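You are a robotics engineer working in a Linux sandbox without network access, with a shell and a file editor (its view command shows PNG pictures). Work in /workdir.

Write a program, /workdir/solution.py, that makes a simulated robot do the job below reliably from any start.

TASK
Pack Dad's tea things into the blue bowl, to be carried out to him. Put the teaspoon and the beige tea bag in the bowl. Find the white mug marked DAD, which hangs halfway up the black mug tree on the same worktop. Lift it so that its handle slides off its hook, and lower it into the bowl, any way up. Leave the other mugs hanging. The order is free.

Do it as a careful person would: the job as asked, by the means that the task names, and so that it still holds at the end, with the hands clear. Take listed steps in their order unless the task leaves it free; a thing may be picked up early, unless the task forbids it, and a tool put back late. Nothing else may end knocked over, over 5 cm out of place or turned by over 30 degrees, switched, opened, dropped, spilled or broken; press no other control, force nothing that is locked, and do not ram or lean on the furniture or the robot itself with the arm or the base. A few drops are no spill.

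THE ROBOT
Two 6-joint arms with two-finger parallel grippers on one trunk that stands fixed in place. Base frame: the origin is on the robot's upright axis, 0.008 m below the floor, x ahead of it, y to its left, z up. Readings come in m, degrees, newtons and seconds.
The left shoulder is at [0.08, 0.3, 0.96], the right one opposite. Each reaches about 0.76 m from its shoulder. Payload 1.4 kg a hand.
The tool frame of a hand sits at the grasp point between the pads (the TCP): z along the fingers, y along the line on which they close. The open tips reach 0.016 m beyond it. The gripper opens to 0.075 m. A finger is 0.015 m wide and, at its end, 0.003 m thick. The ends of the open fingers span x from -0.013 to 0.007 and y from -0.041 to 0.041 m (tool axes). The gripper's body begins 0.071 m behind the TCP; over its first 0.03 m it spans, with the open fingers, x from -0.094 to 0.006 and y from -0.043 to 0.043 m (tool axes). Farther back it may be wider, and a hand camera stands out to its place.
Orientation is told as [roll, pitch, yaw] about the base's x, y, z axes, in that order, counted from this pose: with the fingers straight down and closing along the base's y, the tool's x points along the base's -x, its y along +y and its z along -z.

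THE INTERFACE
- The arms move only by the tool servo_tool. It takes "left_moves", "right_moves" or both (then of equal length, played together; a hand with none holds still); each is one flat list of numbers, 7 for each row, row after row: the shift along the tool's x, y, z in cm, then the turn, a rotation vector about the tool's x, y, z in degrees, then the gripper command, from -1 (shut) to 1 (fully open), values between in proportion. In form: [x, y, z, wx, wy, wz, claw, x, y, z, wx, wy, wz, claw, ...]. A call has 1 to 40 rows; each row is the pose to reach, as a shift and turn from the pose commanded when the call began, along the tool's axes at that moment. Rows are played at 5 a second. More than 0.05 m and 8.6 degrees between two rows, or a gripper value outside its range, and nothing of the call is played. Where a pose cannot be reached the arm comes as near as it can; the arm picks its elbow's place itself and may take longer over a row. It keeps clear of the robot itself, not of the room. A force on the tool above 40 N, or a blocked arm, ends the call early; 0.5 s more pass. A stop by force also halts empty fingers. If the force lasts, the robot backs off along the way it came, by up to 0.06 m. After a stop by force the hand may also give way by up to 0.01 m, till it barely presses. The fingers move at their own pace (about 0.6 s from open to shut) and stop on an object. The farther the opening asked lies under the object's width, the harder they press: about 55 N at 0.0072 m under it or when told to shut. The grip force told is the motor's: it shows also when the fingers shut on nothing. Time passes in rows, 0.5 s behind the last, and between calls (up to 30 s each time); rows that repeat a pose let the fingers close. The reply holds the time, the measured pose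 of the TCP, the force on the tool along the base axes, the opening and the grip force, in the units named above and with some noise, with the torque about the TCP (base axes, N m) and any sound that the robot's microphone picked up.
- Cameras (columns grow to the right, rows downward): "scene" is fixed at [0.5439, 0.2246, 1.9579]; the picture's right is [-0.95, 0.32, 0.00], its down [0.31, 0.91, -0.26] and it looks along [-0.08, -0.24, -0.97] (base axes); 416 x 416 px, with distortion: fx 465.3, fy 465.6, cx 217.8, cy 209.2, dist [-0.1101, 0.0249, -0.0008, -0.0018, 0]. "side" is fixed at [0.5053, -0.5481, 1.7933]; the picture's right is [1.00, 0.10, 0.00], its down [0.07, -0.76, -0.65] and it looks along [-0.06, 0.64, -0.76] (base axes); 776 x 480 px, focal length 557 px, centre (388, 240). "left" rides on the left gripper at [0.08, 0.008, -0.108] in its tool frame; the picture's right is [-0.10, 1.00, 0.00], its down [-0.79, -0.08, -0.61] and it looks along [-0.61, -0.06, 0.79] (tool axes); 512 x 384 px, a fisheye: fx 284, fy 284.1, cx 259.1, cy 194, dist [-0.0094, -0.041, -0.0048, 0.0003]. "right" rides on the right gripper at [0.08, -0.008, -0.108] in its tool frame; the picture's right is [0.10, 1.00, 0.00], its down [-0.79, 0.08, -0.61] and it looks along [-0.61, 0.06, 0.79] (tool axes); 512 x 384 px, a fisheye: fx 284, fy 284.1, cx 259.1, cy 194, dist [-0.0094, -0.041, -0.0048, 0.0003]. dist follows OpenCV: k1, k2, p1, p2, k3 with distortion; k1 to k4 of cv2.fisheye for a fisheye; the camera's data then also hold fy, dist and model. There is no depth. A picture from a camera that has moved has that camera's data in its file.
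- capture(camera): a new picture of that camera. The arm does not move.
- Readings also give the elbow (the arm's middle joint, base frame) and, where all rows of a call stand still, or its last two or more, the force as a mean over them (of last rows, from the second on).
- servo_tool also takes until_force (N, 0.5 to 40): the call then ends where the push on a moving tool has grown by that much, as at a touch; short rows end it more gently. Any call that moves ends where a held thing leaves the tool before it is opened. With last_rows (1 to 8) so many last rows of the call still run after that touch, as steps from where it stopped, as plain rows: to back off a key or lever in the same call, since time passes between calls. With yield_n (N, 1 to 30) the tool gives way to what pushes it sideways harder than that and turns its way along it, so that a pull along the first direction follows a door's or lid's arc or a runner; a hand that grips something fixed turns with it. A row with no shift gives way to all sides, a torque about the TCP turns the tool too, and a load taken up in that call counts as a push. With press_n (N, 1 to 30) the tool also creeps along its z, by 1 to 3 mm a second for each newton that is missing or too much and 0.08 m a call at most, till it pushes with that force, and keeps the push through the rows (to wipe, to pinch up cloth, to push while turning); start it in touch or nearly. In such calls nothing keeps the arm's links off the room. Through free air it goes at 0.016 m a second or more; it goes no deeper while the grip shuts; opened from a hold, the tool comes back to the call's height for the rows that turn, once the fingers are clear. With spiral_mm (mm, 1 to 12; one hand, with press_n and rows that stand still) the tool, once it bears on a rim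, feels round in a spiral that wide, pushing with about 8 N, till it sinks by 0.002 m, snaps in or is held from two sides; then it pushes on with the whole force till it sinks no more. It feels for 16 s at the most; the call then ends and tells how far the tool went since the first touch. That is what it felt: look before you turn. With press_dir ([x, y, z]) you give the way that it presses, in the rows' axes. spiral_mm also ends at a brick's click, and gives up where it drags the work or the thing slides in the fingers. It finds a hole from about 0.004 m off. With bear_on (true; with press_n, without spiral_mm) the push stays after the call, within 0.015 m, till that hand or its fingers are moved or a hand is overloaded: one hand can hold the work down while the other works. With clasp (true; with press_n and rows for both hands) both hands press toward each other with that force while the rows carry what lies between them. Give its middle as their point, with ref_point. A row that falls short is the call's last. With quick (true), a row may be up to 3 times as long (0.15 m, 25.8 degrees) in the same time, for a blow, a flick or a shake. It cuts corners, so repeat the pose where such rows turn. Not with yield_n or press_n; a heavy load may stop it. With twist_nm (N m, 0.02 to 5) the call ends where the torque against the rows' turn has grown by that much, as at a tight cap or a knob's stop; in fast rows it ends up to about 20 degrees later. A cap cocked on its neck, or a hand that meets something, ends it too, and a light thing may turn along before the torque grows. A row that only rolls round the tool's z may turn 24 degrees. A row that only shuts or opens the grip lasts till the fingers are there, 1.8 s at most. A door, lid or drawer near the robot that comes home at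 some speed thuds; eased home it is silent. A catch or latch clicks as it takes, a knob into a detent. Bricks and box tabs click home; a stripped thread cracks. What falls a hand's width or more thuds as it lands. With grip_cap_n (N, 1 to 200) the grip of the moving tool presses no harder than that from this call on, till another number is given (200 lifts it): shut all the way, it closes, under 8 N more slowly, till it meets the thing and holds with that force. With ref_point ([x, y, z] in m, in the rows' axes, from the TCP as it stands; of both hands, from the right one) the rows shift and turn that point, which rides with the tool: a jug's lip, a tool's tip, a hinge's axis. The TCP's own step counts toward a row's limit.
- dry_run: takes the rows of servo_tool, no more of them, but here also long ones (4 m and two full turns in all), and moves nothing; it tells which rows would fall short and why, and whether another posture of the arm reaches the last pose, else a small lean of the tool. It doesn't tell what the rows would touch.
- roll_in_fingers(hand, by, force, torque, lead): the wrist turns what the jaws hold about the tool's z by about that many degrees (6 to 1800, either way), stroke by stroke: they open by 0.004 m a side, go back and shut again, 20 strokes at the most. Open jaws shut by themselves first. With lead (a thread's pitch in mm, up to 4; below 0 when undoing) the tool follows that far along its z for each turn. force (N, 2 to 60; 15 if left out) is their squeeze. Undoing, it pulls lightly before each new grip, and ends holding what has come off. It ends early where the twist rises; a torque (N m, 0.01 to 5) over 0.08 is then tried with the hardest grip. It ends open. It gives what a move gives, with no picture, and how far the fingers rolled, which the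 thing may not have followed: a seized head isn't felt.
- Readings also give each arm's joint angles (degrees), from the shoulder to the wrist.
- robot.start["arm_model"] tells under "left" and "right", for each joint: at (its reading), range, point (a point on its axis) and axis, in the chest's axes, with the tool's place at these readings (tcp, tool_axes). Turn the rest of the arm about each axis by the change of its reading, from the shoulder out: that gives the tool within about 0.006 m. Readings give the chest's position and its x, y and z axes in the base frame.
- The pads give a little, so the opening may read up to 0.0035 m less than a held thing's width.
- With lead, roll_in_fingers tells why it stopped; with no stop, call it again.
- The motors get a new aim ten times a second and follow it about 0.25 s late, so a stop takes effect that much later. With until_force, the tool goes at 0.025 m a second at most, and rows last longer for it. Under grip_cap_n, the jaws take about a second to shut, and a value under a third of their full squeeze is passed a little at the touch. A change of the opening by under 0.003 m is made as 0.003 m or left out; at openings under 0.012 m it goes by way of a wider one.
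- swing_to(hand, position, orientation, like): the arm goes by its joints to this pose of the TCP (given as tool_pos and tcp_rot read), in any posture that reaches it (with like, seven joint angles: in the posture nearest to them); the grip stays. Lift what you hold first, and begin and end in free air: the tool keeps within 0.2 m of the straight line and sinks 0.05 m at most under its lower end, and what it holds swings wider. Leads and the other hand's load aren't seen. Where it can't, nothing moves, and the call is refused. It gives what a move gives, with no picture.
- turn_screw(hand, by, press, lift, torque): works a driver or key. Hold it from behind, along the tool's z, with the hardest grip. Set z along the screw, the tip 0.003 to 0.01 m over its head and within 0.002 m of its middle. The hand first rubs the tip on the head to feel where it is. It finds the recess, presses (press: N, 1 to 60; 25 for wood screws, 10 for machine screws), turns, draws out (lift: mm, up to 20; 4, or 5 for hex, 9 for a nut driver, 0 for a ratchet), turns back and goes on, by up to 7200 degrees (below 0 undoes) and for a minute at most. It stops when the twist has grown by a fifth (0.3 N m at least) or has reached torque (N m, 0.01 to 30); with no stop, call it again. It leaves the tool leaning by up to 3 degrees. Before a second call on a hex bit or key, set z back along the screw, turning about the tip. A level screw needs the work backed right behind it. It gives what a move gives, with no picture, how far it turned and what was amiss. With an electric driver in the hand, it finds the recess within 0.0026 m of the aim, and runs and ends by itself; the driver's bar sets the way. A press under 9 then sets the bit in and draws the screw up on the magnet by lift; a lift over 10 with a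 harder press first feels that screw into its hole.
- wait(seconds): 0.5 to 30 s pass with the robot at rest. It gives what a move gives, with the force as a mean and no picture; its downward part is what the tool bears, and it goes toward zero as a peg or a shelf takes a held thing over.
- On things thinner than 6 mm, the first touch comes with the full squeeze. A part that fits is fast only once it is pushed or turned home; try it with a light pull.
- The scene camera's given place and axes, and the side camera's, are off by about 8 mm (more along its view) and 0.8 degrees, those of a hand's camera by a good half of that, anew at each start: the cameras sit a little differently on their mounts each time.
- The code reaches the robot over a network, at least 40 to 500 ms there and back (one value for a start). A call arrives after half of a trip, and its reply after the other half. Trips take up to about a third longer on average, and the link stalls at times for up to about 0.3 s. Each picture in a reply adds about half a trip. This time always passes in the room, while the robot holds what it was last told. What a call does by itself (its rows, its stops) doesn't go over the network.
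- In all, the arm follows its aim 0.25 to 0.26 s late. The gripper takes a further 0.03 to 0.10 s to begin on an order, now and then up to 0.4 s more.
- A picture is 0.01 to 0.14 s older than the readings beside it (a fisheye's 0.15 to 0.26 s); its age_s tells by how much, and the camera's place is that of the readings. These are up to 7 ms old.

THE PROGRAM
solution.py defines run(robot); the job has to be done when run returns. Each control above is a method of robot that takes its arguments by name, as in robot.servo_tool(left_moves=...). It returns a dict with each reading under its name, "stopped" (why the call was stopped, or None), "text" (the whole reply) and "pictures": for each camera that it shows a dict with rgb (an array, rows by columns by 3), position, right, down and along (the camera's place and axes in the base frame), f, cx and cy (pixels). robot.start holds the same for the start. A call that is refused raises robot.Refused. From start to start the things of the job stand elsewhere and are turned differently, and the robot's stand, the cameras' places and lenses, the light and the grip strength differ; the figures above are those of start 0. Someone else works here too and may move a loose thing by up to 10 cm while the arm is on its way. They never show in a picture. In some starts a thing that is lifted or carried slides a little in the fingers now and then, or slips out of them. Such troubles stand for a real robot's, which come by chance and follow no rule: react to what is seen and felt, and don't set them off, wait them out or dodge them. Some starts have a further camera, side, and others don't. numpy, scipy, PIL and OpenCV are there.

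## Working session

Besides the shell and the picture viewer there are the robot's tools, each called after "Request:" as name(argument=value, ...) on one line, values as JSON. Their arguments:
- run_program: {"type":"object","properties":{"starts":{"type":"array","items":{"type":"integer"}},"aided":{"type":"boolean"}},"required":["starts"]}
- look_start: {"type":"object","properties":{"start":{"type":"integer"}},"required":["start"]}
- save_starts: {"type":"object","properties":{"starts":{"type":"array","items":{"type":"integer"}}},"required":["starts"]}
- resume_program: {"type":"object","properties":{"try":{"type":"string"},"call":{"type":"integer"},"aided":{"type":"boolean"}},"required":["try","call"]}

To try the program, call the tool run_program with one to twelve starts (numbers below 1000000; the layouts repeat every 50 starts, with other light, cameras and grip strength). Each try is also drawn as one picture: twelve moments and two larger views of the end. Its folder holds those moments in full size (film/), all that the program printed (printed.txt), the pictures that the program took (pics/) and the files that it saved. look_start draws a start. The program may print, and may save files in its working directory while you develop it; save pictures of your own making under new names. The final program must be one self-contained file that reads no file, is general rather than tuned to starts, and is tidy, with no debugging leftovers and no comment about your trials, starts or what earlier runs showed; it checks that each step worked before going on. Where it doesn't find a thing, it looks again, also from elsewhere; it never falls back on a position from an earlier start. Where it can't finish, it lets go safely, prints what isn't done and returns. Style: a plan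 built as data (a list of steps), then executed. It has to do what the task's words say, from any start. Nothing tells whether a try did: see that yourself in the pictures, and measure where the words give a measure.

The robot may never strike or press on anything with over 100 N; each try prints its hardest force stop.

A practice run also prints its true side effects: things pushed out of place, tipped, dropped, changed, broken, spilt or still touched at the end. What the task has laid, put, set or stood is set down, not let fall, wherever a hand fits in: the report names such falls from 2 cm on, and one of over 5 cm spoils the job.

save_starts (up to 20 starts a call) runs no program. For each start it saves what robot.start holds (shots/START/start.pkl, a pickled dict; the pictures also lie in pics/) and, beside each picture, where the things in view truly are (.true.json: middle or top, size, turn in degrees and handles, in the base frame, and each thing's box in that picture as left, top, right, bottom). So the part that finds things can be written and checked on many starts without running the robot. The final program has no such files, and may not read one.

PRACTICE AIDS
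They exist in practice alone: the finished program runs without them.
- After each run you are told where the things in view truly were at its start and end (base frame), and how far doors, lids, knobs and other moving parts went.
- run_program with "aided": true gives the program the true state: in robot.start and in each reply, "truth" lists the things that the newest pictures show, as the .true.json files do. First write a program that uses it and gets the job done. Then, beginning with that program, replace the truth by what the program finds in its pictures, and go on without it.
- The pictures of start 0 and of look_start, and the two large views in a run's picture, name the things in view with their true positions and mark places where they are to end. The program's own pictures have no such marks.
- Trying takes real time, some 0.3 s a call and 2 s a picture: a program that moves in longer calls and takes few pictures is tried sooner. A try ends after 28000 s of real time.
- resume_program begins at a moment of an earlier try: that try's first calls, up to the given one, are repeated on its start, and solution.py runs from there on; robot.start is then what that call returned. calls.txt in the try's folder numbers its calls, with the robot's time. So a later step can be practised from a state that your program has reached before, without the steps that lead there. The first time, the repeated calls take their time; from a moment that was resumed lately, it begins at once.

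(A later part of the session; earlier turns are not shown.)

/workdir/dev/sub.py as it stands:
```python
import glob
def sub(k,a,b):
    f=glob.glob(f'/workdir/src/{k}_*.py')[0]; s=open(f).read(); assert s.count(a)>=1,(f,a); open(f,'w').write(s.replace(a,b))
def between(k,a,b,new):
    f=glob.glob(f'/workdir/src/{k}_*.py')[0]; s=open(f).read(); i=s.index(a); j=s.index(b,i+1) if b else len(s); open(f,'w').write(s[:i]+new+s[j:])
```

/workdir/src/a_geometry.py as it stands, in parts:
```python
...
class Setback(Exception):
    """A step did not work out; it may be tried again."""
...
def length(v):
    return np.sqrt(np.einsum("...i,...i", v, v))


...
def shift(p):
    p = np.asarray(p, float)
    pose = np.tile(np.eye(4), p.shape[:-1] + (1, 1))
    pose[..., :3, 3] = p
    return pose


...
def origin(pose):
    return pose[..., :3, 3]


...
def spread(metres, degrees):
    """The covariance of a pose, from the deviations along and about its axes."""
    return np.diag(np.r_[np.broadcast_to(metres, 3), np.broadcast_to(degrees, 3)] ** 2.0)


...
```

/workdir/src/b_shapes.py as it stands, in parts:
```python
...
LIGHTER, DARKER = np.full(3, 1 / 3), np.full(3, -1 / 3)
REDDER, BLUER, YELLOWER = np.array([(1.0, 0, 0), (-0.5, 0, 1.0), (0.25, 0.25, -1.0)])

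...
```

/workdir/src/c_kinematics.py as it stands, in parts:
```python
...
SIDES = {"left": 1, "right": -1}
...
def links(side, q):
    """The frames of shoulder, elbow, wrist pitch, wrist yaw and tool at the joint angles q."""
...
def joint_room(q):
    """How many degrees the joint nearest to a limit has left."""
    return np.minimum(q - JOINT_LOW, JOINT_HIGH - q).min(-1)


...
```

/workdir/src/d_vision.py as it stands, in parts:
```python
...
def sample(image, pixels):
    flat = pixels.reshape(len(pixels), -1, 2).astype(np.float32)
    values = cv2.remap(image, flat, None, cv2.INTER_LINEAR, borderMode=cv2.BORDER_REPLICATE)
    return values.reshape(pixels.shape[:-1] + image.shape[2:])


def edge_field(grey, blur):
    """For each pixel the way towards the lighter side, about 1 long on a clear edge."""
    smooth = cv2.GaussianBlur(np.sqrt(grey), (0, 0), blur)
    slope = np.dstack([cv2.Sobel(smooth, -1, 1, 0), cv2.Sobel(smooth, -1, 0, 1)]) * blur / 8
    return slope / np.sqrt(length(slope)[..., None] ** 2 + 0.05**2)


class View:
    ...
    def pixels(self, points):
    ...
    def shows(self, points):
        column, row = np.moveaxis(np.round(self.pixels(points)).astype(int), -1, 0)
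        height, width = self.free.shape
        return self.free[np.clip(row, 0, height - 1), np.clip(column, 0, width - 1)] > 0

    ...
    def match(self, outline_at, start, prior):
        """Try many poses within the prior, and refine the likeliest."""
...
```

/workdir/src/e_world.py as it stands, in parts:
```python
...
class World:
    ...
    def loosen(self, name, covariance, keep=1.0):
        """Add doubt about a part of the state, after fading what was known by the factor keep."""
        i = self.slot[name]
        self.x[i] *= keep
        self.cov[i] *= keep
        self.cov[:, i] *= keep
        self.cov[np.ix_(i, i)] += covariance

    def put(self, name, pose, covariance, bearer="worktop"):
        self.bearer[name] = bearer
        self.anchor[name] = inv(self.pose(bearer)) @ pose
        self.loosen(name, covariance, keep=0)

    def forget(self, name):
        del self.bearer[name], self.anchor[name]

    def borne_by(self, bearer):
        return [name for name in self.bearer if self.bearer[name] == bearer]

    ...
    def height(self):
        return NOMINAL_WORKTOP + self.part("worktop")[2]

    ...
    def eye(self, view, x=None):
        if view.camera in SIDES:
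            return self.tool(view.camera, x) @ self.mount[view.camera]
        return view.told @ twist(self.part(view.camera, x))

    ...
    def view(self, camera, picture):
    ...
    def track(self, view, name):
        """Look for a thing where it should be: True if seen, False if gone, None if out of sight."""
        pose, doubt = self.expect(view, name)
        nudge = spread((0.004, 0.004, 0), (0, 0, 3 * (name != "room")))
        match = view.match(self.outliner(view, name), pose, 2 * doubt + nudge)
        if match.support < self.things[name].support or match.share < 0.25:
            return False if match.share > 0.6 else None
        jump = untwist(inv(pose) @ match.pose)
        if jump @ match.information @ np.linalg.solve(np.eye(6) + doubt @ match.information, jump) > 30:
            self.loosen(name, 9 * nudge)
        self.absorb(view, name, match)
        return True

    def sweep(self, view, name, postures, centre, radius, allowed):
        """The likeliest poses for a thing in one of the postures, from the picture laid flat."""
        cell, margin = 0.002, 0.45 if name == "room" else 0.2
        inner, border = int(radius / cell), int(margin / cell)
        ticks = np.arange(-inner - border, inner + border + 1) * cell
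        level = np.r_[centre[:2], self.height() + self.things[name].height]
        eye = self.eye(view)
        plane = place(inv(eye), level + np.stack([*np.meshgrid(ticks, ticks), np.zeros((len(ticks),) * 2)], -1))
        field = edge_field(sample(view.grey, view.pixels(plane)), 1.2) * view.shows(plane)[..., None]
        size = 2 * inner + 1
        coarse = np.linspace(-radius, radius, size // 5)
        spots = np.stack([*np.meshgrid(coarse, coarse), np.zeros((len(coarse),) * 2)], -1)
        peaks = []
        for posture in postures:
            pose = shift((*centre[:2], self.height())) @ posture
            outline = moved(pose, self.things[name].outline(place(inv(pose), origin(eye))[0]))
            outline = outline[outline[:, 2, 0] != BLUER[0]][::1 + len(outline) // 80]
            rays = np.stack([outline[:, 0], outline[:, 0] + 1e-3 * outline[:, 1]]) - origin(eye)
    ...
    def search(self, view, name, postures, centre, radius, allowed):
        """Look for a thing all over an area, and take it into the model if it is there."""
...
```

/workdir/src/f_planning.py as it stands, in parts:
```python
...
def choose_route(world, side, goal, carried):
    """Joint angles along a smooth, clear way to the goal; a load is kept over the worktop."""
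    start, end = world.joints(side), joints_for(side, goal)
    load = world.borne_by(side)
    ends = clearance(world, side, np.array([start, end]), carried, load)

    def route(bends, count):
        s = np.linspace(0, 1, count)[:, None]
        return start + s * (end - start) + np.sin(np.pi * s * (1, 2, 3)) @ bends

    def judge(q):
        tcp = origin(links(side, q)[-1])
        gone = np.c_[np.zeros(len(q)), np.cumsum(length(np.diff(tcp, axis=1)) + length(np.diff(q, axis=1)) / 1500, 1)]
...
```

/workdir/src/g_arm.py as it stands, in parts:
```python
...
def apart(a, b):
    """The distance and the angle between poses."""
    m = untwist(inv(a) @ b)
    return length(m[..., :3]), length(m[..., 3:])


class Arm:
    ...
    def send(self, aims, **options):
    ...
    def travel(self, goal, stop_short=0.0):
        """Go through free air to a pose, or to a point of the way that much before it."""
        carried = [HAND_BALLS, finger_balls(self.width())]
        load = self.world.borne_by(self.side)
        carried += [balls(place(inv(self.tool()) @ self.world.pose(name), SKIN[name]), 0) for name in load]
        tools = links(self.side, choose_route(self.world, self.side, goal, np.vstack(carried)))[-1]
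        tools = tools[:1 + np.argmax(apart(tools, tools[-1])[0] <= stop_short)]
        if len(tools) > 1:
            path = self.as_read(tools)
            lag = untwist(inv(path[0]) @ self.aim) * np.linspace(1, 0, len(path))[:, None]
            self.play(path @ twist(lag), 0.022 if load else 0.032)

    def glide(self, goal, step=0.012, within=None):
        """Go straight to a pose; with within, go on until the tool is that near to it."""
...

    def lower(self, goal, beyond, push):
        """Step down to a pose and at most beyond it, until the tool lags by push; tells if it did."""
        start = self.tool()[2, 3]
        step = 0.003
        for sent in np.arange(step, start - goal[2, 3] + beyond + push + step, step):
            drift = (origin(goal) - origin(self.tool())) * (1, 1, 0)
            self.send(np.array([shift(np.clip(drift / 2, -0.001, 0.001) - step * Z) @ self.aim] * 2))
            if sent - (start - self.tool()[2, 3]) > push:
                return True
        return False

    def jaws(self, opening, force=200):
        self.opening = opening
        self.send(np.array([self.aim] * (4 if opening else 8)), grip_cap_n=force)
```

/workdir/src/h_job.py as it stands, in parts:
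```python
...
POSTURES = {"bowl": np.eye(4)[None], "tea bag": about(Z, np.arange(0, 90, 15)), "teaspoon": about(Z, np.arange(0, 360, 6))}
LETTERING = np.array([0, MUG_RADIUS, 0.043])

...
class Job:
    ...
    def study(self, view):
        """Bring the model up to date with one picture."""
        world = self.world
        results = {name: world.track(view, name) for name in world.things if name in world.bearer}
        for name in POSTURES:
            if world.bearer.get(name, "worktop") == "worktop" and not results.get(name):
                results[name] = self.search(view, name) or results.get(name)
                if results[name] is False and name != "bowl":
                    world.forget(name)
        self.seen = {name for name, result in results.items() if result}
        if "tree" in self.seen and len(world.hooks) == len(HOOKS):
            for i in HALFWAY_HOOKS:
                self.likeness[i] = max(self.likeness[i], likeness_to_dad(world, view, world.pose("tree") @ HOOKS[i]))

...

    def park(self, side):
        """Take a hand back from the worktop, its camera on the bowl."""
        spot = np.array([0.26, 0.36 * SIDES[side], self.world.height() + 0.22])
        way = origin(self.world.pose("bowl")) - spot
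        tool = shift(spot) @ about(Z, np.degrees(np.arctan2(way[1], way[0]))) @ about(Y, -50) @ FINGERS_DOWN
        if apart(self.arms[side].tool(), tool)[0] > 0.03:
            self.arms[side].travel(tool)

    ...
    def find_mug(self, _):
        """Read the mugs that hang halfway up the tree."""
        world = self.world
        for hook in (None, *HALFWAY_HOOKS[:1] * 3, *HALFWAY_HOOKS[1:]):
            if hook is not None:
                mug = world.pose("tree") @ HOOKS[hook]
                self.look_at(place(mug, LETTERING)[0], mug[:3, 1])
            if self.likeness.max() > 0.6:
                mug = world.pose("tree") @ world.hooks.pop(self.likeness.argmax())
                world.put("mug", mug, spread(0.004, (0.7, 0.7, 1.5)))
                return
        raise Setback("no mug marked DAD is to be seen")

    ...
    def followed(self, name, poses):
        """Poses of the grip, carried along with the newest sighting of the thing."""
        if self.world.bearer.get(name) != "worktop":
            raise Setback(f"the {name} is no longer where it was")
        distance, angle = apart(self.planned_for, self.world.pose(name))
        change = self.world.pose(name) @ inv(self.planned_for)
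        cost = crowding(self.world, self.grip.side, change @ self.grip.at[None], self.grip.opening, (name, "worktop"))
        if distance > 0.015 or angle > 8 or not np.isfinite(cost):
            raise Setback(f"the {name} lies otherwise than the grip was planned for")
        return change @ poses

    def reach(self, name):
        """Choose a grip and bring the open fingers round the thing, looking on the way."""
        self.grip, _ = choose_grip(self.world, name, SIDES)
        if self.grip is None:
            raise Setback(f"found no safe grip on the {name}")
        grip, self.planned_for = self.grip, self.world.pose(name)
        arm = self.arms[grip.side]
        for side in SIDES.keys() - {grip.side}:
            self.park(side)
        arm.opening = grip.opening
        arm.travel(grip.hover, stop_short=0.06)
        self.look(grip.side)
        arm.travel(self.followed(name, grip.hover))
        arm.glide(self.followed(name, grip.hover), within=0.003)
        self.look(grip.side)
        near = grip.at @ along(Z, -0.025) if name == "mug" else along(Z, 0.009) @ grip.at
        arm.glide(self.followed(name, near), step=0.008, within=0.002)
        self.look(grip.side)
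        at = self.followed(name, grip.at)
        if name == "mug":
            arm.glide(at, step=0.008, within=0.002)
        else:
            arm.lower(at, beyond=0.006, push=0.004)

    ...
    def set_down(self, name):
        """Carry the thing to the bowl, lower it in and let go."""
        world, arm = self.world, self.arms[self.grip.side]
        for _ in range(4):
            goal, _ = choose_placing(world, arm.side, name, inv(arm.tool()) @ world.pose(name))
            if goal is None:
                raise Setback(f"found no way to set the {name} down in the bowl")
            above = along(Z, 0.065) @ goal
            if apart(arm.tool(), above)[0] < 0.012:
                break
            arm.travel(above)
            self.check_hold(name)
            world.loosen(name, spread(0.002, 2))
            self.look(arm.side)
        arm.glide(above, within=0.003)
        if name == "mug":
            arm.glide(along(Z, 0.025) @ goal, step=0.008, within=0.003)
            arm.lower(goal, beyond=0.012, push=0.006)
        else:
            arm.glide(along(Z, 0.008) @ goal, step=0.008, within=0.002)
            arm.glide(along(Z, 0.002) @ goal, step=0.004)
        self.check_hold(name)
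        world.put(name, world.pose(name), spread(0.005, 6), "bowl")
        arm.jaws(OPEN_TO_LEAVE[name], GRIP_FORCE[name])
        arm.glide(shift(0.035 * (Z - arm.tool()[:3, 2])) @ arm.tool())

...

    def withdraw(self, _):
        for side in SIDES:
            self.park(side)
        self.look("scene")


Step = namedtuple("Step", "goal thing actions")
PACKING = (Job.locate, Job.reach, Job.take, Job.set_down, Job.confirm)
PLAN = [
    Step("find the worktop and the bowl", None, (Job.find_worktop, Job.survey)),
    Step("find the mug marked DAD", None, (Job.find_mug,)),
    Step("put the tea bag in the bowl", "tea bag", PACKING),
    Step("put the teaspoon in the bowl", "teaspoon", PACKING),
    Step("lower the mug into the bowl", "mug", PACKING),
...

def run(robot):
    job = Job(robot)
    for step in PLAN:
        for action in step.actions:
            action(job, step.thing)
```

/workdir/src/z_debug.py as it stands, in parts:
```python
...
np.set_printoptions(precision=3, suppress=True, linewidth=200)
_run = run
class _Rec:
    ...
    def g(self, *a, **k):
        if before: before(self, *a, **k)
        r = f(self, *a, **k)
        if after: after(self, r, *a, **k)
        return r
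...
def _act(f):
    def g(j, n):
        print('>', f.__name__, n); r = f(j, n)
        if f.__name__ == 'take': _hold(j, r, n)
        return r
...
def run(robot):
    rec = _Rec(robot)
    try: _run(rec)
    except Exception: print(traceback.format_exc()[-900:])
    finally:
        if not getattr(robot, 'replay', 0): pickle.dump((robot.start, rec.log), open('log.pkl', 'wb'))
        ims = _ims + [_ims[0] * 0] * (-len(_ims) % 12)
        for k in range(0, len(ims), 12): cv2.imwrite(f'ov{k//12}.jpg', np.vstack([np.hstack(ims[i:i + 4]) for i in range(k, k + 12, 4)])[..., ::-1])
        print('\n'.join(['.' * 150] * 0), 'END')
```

View /workdir/runs/009_start0/ov0.jpg

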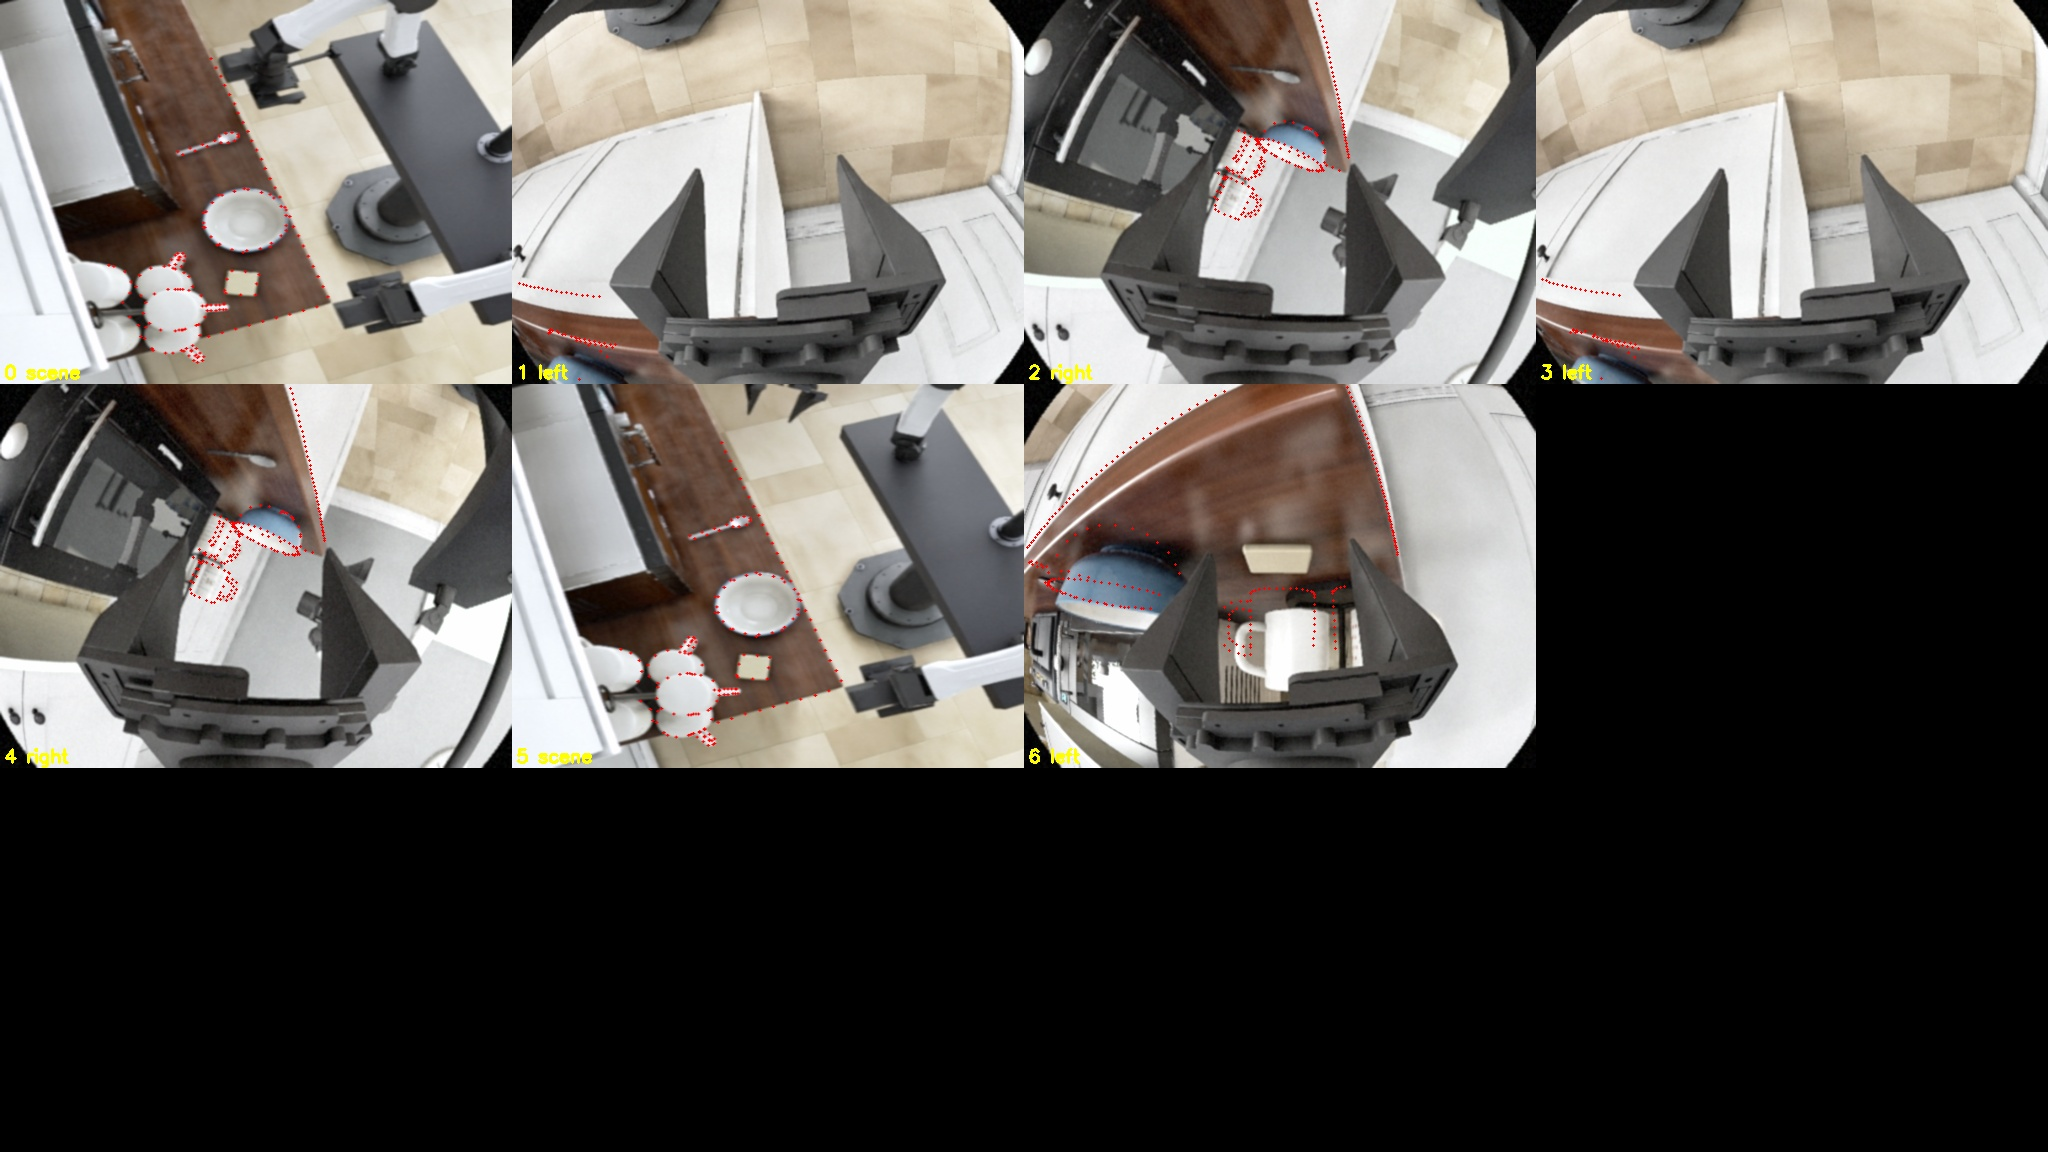

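```bash
cd /workdir/dev; python3 - <<'EOF'
from sub import *
sub('g',"[0] <= stop_short)]","[0] < stop_short + 1e-6)]")
between('h',"    def park(","    # Steps",'''    def park(self, side):
        """Take a hand back from the worktop, its camera on the things."""
        tool = links(side, PARKED * (SIDES[side], 1, 1, 1, 1, 1))[-1]
        if apart(self.arms[side].tool(), tool)[0] > 0.03:
            self.arms[side].travel(tool)

''')
sub('h',"LETTERING =","PARKED = np.array([-15.0, -40, 95, 75, 0, 0])\nLETTERING =")
sub('h',"""            if world.bearer.get(name, "worktop") == "worktop" and not results.get(name):
                results[name] = self.search(view, name) or results.get(name)
                if results[name] is False and name != "bowl":
                    world.forget(name)""","""            if world.bearer.get(name, "worktop") == "worktop" and results.get(name, False) is False:
                results[name] = self.search(view, name)
                if not results[name] and name != "bowl":
                    world.forget(name)""")
sub('e',"        del self.bearer[name], self.anchor[name]","        self.bearer.pop(name, None)\n        self.anchor.pop(name, None)")
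sub('e',"""        field = edge_field(sample(view.grey, view.pixels(plane)), 1.2) * view.shows(plane)[..., None]
""","""        steep = length(plane) < 4 * (eye[2, 3] - level[2])
        field = edge_field(sample(view.grey, view.pixels(plane)), 1.2) * (view.shows(plane) & steep)[..., None]
""")
sub('z',"getattr(robot, 'replay', 0)","'replay' in vars(robot)")
sub('f',"    load = world.borne_by(side)\n","    if joint_room(end) < -4:\n        raise Setback(\"the pose is out of reach\")\n    load = world.borne_by(side)\n")
EOF
cd ..; ./mk
```

```text
(no output)
```

Request:
run_program(starts=[0], aided=true)

```text
start 0: the program ran to its end; ended at 96 s after 45 calls; force stops 0; side effects: none; picture: runs/010_start0/film.png
truly, at the start (base frame, m): teaspoon middle [0.524, -0.188, 0.921], turned -176.0 degrees; cereal bowl middle [0.52, 0.035, 0.948], turned -3.0 degrees; tea bag middle [0.577, 0.169, 0.921], turned 64.0 degrees; mug middle [0.66, 0.201, 1.108], turned 165.0 degrees; microwave stop button middle [0.616, -0.439, 0.964], slid to -0.0 (shut 0.0, open 0.002); microwave start button middle [0.616, -0.483, 0.964], slid to -0.0 (shut 0.0, open 0.002); microwave door middle [0.634, -0.221, 1.061], turned to 0.0 degrees (shut 0.0, open 100.0); microwave time dial middle [0.607, -0.461, 1.066], turned to 0.0 degrees (shut 0.0, open 330.0); mug middle [0.711, 0.256, 0.993], turned 110.0 degrees; mug middle [0.686, 0.118, 0.993], turned -130.0 degrees
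truly, at the end (base frame, m): teaspoon middle [0.541, -0.268, 0.921], turned -179.0 degrees; cereal bowl middle [0.52, 0.035, 0.948], turned -3.0 degrees; tea bag middle [0.521, 0.034, 0.928], turned 83.0 degrees; mug middle [0.66, 0.201, 1.108], turned 165.0 degrees; microwave door middle [0.634, -0.221, 1.061], turned to 0.0 degrees (shut 0.0, open 100.0); microwave stop button middle [0.616, -0.439, 0.964], slid to -0.0 (shut 0.0, open 0.002); microwave time dial middle [0.607, -0.461, 1.066], turned to 0.0 degrees (shut 0.0, open 330.0); microwave turntable middle [0.809, -0.231, 0.966], turned to 0.0 degrees (shut 0.0, open 90.0); microwave start button middle [0.616, -0.483, 0.964], slid to -0.0 (shut 0.0, open 0.002); mug middle [0.686, 0.118, 0.993], turned -130.0 degrees; mug tree middle [0.737, 0.18, 1.125], turned -90.0 degrees
truly, parts that move: microwave stop button slides from 0 (shut) to 2 (open) mm: -0 at the start, -0 to -0 on the way, -0 at the end; microwave start button slides from 0 (shut) to 2 (open) mm: -0 at the start, -0 to -0 on the way, -0 at the end; microwave door turns from 0 (shut) to 100 (open) degrees: 0 at the start, 0 to 0 on the way, 0 at the end; microwave time dial turns from 0 (shut) to 330 (open) degrees: 0 at the start, 0 to 0 on the way, 0 at the end; microwave turntable turns from 0 (shut) to 90 (open) degrees: 0 at the start, 0 to 0 on the way, 0 at the end; pan cupboard door turns from 0 (shut) to 108 (open) degrees: 0 at the start, 0 to 0 on the way, 0 at the end
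own tea bag
     c30 l n18 at [0.508 0.042 0.109] lag [ 0.4 -0.7 -4. ] F [-4.1, 4.4, -3.0] w 0.0461 g 5.0
  pic10 c31 left bowl+0.80/0.9 tree+0.57/0.4 room+1.00/0.3 mug+0.59/0.4 bag+0.79/0.8 spoon+0.84/0.5 |  bowl[-8,5,2]  bag[-11,3,-2] poon[-6,7,2] mug[-2,-3,3] 
     c32 l n6 at [0.507 0.041 0.094] lag [1.  1.3 6.9] F [4.5, -4.6, 2.3] w 0.0461 g 5.4
     c33 l n3 at [0.509 0.043 0.104] lag [0.2 1.5 7.2] F [4.3, -3.1, 0.5] w 0.0461 g 5.2
     c34 l n11 at [0.508 0.044 0.05 ] lag [0.2 0.6 4.9] F [3.6, -2.8, 0.5] w 0.0461 g 5.2
     c35 l n2 at [0.509 0.043 0.049] lag [-0.6  0.6  3.9] F [4.6, -2.4, 0.8] w 0.0461 g 5.5
     c36 l n4 at [0.508 0.043 0.044] lag [-0.8  0.   1.9] F [2.5, -2.3, 0.3] w 0.0461 g 5.2
     c37 l n4 at [0.508 0.043 0.043] lag [-0.9  0.4  2.2] F [3.1, -1.1, 1.5] w 0.0634 g 0.0
     c38 l n9 at [0.486 0.048 0.097] lag [-0.7 -0.7 10.3] F [0.5, 1.2, -2.0] w 0.0634 g 0.1
> confirm tea bag
  pic11 c39 left bowl+0.80/0.9 tree+0.53/0.4 room+1.00/0.3 mug+0.59/0.6 bagX0.63/1.0 spoon+0.60/1.0 |  bowl[-8,5,2]  bag[-8,7,18] poon[-7,7,2] mug[-6,0,3] 
> locate teaspoon
  pic12 c40 scene bowl+0.87/0.7 tree+0.89/0.5 room+0.92/0.8 mug+0.86/1.0 bag.0.00/0.4 spoon+1.00/1.0 |  bowl[-8,5,2]  bag[-8,7,18] poon[-7,7,3] mug[-9,7,3] 
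> reach teaspoon
     c41 l n9 at [ 0.478 -0.117  0.092] lag [ 0.1 -2.1 -4.8] F [-7.0, 8.0, -3.8] w 0.032 g 0.1
  pic13 c42 left bowl+0.88/0.5 tree+0.56/0.5 room.1.00/0.1 mug.0.63/0.2 bag.0.00/0.0 spoon+0.64/1.0 |  bowl[-8,5,3]  bag[-8,7,18] poon[-7,6,3] mug[-9,7,3] 
     c43 l n4 at [ 0.482 -0.168  0.067] lag [-1.8 -2.2 -7. ] F [-4.9, 7.2, -1.8] w 0.032 g 0.0
     c44 l n2 at [ 0.479 -0.171  0.061] lag [-1.  -1.  -8.5] F [0.8, -1.2, 2.0] w 0.032 g 0.1
  pic14 c45 left bowl+0.65/0.3 tree+0.64/0.3 room.1.00/0.1 mug.0.00/0.0 bag.0.00/0.0 spoonX0.05/1.0 |  bowl[-8,6,3]  bag[-8,7,18] mug[-9,7,4] 
Traceback (most recent call last):
  File "solution.py", line 1339, in run
    try: _run(rec)
         ~~~~^^^^^
  File "solution.py", line 1277, in run
    action(job, step.thing)
    ~~~~~~^^^^^^^^^^^^^^^^^
  File "solution.py", line 1332, in g
    print('>', f.__name__, n); r = f(j, n)
                                   ~^^^^^^
  File "solution.py", line 1201, in reach
    arm.glide(self.followed(name, near), step=0.008, within=0.002)
              ~~~~~~~~~~~~~^^^^^^^^^^^^
  File "solution.py", line 1177, in followed
    raise Setback(f"the {name} is no longer where it was")
<run_path>.Setback: the teaspoon is no longer where it was

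 END
```

```bash
cd /workdir; head -48 runs/010_start0/printed.txt; ls runs/010_start0
```

```text
> find_worktop None
  pic0 c1 scene bowl+0.91/1.0 tree+0.88/0.7 room+0.96/0.9 |  bowl[-3,-10,-5]  bag[-7,-12,-5] poon[0,-10,-5] dad 0.00
> survey None
     c2 l n16 at [0.264 0.246 0.202] lag [ 1.3 -0.8  4.3] F [0.0, 1.5, -1.9] w 0.0749 g 0.0
  pic1 c3 left bowl+0.93/1.0 tree+0.86/0.8 room+1.00/1.0 bag+1.00/1.0 spoon+0.66/1.0 |  bowl[-2,1,3]  bag[-3,-1,3] poon[-3,2,3] dad 0.00
     c4 r n17 at [ 0.265 -0.245  0.194] lag [ 0.9 -0.1  4.2] F [-0.4, -0.4, -1.4] w 0.0749 g 0.1
  pic2 c5 right bowl+0.92/1.0 tree+0.78/0.6 room+0.95/0.9 bag.0.00/0.3 spoon+0.82/1.0 |  bowl[0,0,3]  bag[-1,-2,3] poon[0,1,3] dad 0.00
     c6 l n13 at [0.5   0.089 0.15 ] lag [ 3.  -2.8  0.4] F [-3.8, 2.6, -2.4] w 0.0749 g 0.0
  pic3 c7 left bowl+0.91/0.8 tree+0.65/0.7 room.0.98/0.2 bag+1.00/0.6 spoon+0.81/0.6 |  bowl[-7,2,0]  bag[-9,2,1] poon[-7,3,1] dad 0.00
     c8 l n13 at [0.266 0.243 0.204] lag [-0.7  1.8 -3.4] F [0.8, -2.0, 2.1] w 0.0749 g 0.1
     c9 r n16 at [0.457 0.038 0.168] lag [ 3.4  3.1 -1.5] F [1.0, -0.9, 0.8] w 0.0749 g 0.1
  pic4 c10 right bowl+0.88/0.7 tree+0.61/0.7 room+0.98/0.4 bag+1.00/0.6 spoon.0.00/0.0 |  bowl[-5,5,1]  bag[-7,5,1] poon[-3,6,1] dad 0.71
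     c11 r n16 at [ 0.267 -0.245  0.204] lag [-2.  -0.1 -3.5] F [0.7, 2.4, 2.4] w 0.0749 g 0.1
> find_mug None
> locate tea bag
  pic5 c12 scene bowl+0.88/1.0 tree+0.89/0.5 room+0.97/0.9 mug+0.85/1.0 bag+1.00/1.0 spoon+1.00/1.0 |  bowl[-5,4,1]  bag[-7,4,1] poon[-3,5,1] mug[-7,5,1] 
> reach tea bag
     c13 l n12 at [0.493 0.198 0.086] lag [ 3.2 -1.  -0.2] F [-4.1, 0.9, -0.7] w 0.0749 g 0.1
  pic6 c14 left bowl+0.76/0.7 tree+0.79/0.5 room+0.99/0.7 mug.0.00/0.0 bag+1.00/1.0 spoon.0.59/0.6 |  bowl[-6,4,3]  bag[-9,5,3] poon[-5,6,3] mug[-8,6,3] 
     c15 l n4 at [0.54  0.184 0.062] lag [ 4.   1.1 -2.5] F [-1.7, -0.3, 0.9] w 0.0749 g 0.2
     c16 l n2 at [0.545 0.185 0.059] lag [ 3.1  1.7 -2.8] F [-3.8, -0.6, -1.0] w 0.0749 g 0.0
  pic7 c17 left bowl+0.78/0.7 tree+0.74/0.4 room+1.00/0.3 mug.0.00/0.0 bag+1.00/1.0 spoon.0.00/0.3 |  bowl[-7,4,3]  bag[-9,5,3] poon[-5,6,3] mug[-8,6,3] 
     c18 l n8 at [0.563 0.179 0.028] lag [ 0.5  0.3 -5.3] F [-1.7, 0.0, 0.6] w 0.0749 g 0.0
     c19 l n2 at [0.562 0.179 0.025] lag [-1.1 -0.4 -5.2] F [-1.0, 0.5, 0.0] w 0.0749 g 0.2
  pic8 c20 left bowl.0.41/0.4 tree+0.71/0.4 room+1.00/0.3 mug.0.00/0.0 bag+0.96/1.0 spoon.0.00/0.2 |  bowl[-7,4,3]  bag[-9,5,3] poon[-5,6,3] mug[-8,6,3] 
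     c21 l n2 at [0.562 0.18  0.025] lag [-1.6 -0.6 -7.3] F [-0.2, 1.2, 1.3] w 0.0749 g 0.1
     c22 l n2 at [0.56  0.18  0.021] lag [-1.2 -1.4 -6.8] F [0.3, 0.2, 1.1] w 0.0749 g 0.0
     c23 l n2 at [0.56  0.178 0.019] lag [-1.2 -0.6 -7.5] F [-0.8, 1.2, 1.2] w 0.0749 g 0.0
     c24 l n2 at [0.561 0.178 0.016] lag [-2.  -0.5 -8. ] F [-0.4, 1.3, 1.9] w 0.0749 g 0.1
     c25 l n2 at [0.561 0.178 0.016] lag [ -2.3  -0.2 -10.4] F [2.0, 2.0, 4.2] w 0.0749 g 0.1
> take tea bag
     c26 l n8 at [0.561 0.177 0.016] lag [ -2.6   0.8 -10.5] F [0.5, -0.1, 1.9] w 0.0461 g 4.2
     c27 l n7 at [0.54  0.185 0.039] lag [1.  1.7 9.9] F [-0.5, -0.3, -2.8] w 0.0461 g 5.0
     c28 l n4 at [0.544 0.185 0.059] lag [ 0.2  2.4 10. ] F [0.4, -0.3, -2.2] w 0.0461 g 4.9
  pic9 c29 left bowl+0.82/0.9 tree+0.70/0.5 room+1.00/0.3 mug.0.00/0.0 bag+0.82/0.8 spoon.0.00/0.4 |  bowl[-7,4,3]  bag[-12,5,-3] poon[-5,6,3] mug[-8,6,3] 
  hold change [-1.  4. -5.] [13. -1.  7.]
> set_down tea bag
     c30 l n18 at [0.508 0.042 0.109] lag [ 0.4 -0.7 -4. ] F [-4.1, 4.4, -3.0] w 0.0461 g 5.0
  pic10 c31 left bowl+0.80/0.9 tree+0.57/0.4 room+1.00/0.3 mug+0.59/0.4 bag+0.79/0.8 spoon+0.84/0.5 |  bowl[-8,5,2]  bag[-11,3,-2] poon[-6,7,2] mug[-2,-3,3] 
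     c32 l n6 at [0.507 0.041 0.094] lag [1.  1.3 6.9] F [4.5, -4.6, 2.3] w 0.0461 g 5.4
     c33 l n3 at [0.509 0.043 0.104] lag [0.2 1.5 7.2] F [4.3, -3.1, 0.5] w 0.0461 g 5.2
     c34 l n11 at [0.508 0.044 0.05 ] lag [0.2 0.6 4.9] F [3.6, -2.8, 0.5] w 0.0461 g 5.2
     c35 l n2 at [0.509 0.043 0.049] lag [-0.6  0.6  3.9] F [4.6, -2.4, 0.8] w 0.0461 g 5.5
     c36 l n4 at [0.508 0.043 0.044] lag [-0.8  0.   1.9] F [2.5, -2.3, 0.3] w 0.0461 g 5.2
     c37 l n4 at [0.508 0.043 0.043] lag [-0.9  0.4  2.2] F [3.1, -1.1, 1.5] w 0.0634 g 0.0
     c38 l n9 at [0.486 0.048 0.097] lag [-0.7 -0.7 10.3] F [0.5, 1.2, -2.0] w 0.0634 g 0.1
> confirm tea bag
  pic11 c39 left bowl+0.80/0.9 tree+0.53/0.4 room+1.00/0.3 mug+0.59/0.6 bagX0.63/1.0 spoon+0.60/1.0 |  bowl[-8,5,2]  bag[-8,7,18] poon[-7,7,2] mug[-6,0,3] 
calls.txt
film
film.png
log.pkl
ov0.jpg
ov1.jpg
pics
printed.txt
solution.py
```

View /workdir/runs/010_start0/ov0.jpg

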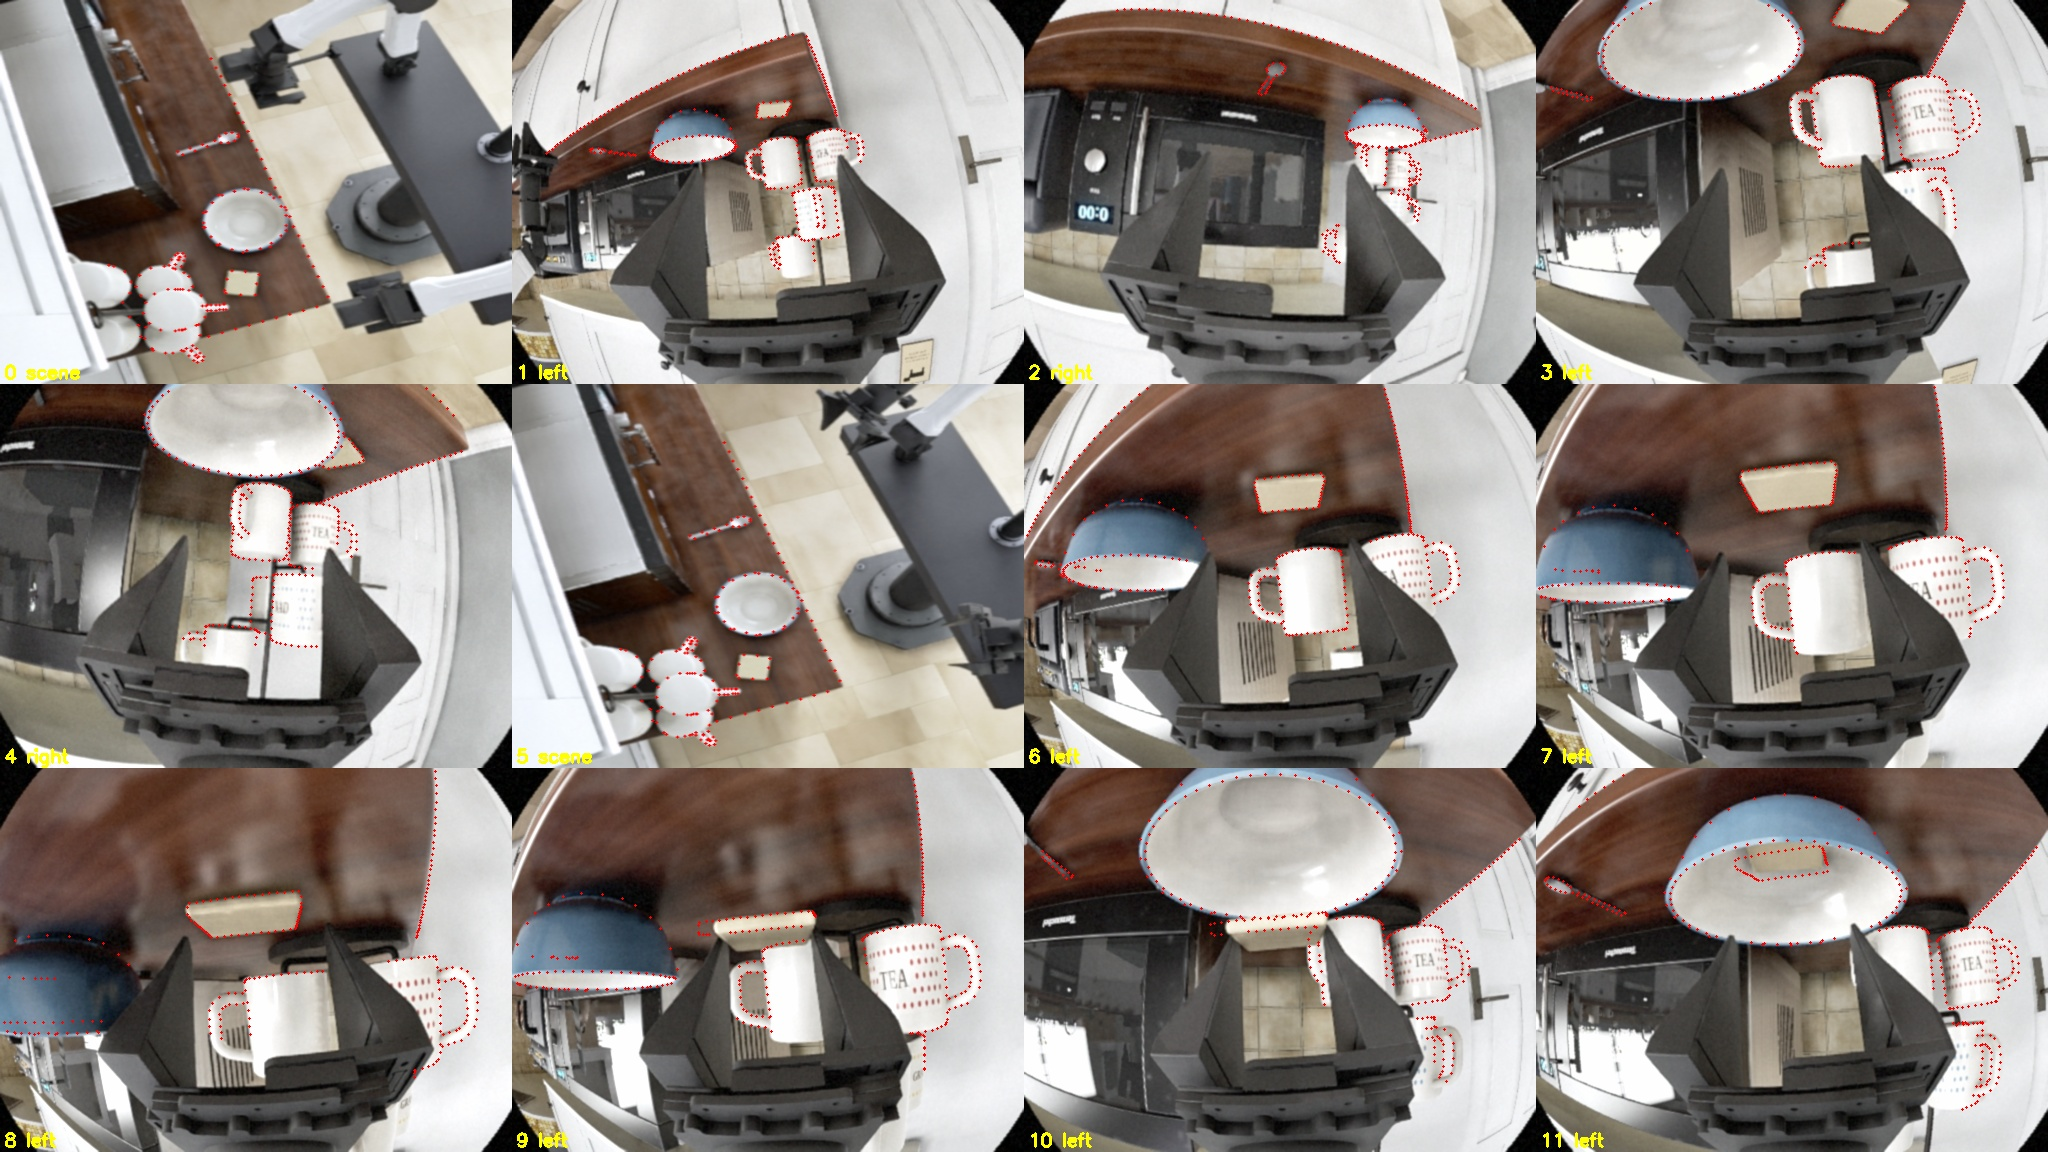

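```bash
cd /workdir/dev; python3 - <<'EOF'
from sub import *
between('g',"    def lower(","    def jaws(",'''    def lower(self, goal, doubt, push):
        """Step down until the tool bears on something, expected within doubt of the goal's height."""
        step, stalled = 0.003, 0.0
        for _ in range(30):
            gap = origin(self.tool()) - origin(goal)
            if gap[2] < -2 * doubt or stalled > (push if gap[2] < doubt else 3 * push):
                return
            nudge = np.r_[np.clip(-gap[:2] / 2, -0.001, 0.001), -step]
            self.send(np.array([shift(nudge) @ self.aim] * 2))
            sunk = gap[2] - (self.tool()[2, 3] - goal[2, 3])
            stalled = stalled + step - sunk if sunk < 0.6 * step else 0.0

    def back_off(self, distance):
        self.glide(shift(distance / 2 * (Z - self.tool()[:3, 2])) @ self.tool())

''')
sub('h',"arm.lower(at, beyond=0.006, push=0.004)","arm.lower(at, doubt=0.003, push=0.004)")
sub('h',"arm.lower(goal, beyond=0.012, push=0.006)","arm.lower(goal, doubt=0.015, push=0.006)")
sub('h',"arm.glide(shift(0.035 * (Z - arm.tool()[:3, 2])) @ arm.tool())","arm.back_off(0.08)")
sub('h',"""world.put("mug", mug, spread(0.004, (0.7, 0.7, 1.5)))""","""world.put("mug", mug, spread(0.0015, (0.7, 0.7, 1.5)), "tree")""")
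sub('h',"""if self.world.bearer.get(name) != "worktop":""","""if name not in self.world.bearer:""")
sub('h',"""        results = {name: world.track(view, name) for name in world.things if name in world.bearer}
""","""        squeezed = ["tea bag"] if world.bearer.get("tea bag") in SIDES else []
        results = {name: world.track(view, name) for name in world.things if name in world.bearer and name not in squeezed}
""")
sub('e',"""> 30:
            self.loosen(name, 9 * nudge)
""","""> 30:
            if match.support < 0.65 or match.share < 0.5:
                return None
            self.loosen(name, 9 * nudge)
""")
sub('b',"YELLOWER = np.array([(1.0, 0, 0), (-0.5, 0, 1.0), (0.25, 0.25, -1.0)])","LESS_BLUE = np.array([(1.0, 0, 0), (-0.5, 0, 1.0), (0, 0, -1.0)])")
sub('e',"YELLOWER","LESS_BLUE")
between('h',"def run(robot)",None,'''def run(robot):
    job = Job(robot)
    for step in PLAN:
        for _ in range(ATTEMPTS):
            try:
                for action in step.actions:
                    action(job, step.thing)
                break
            except Setback as setback:
                print(f"Trying to {step.goal}: {setback}")
                job.recover(step.thing)
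        else:
            print(f"Not done: {step.goal}")
''')
sub('h',"PACKING = ","ATTEMPTS = 4\nPACKING = ")
sub('h',"""    def withdraw(""",'''    def recover(self, name):
        if self.grip:
            arm = self.arms[self.grip.side]
            if self.world.bearer.get(name) in SIDES:
                self.world.forget(name)
            arm.jaws(self.grip.opening)
            arm.back_off(0.05)

    def withdraw(''')
sub('z',"    def g(j, n):\n","    def g(j, n):\n        if n in _SKIP: return\n")
sub('z',"_run = run","_run = run; _SKIP = ()")
EOF
cd ..; ./mk
```

```text
(no output)
```

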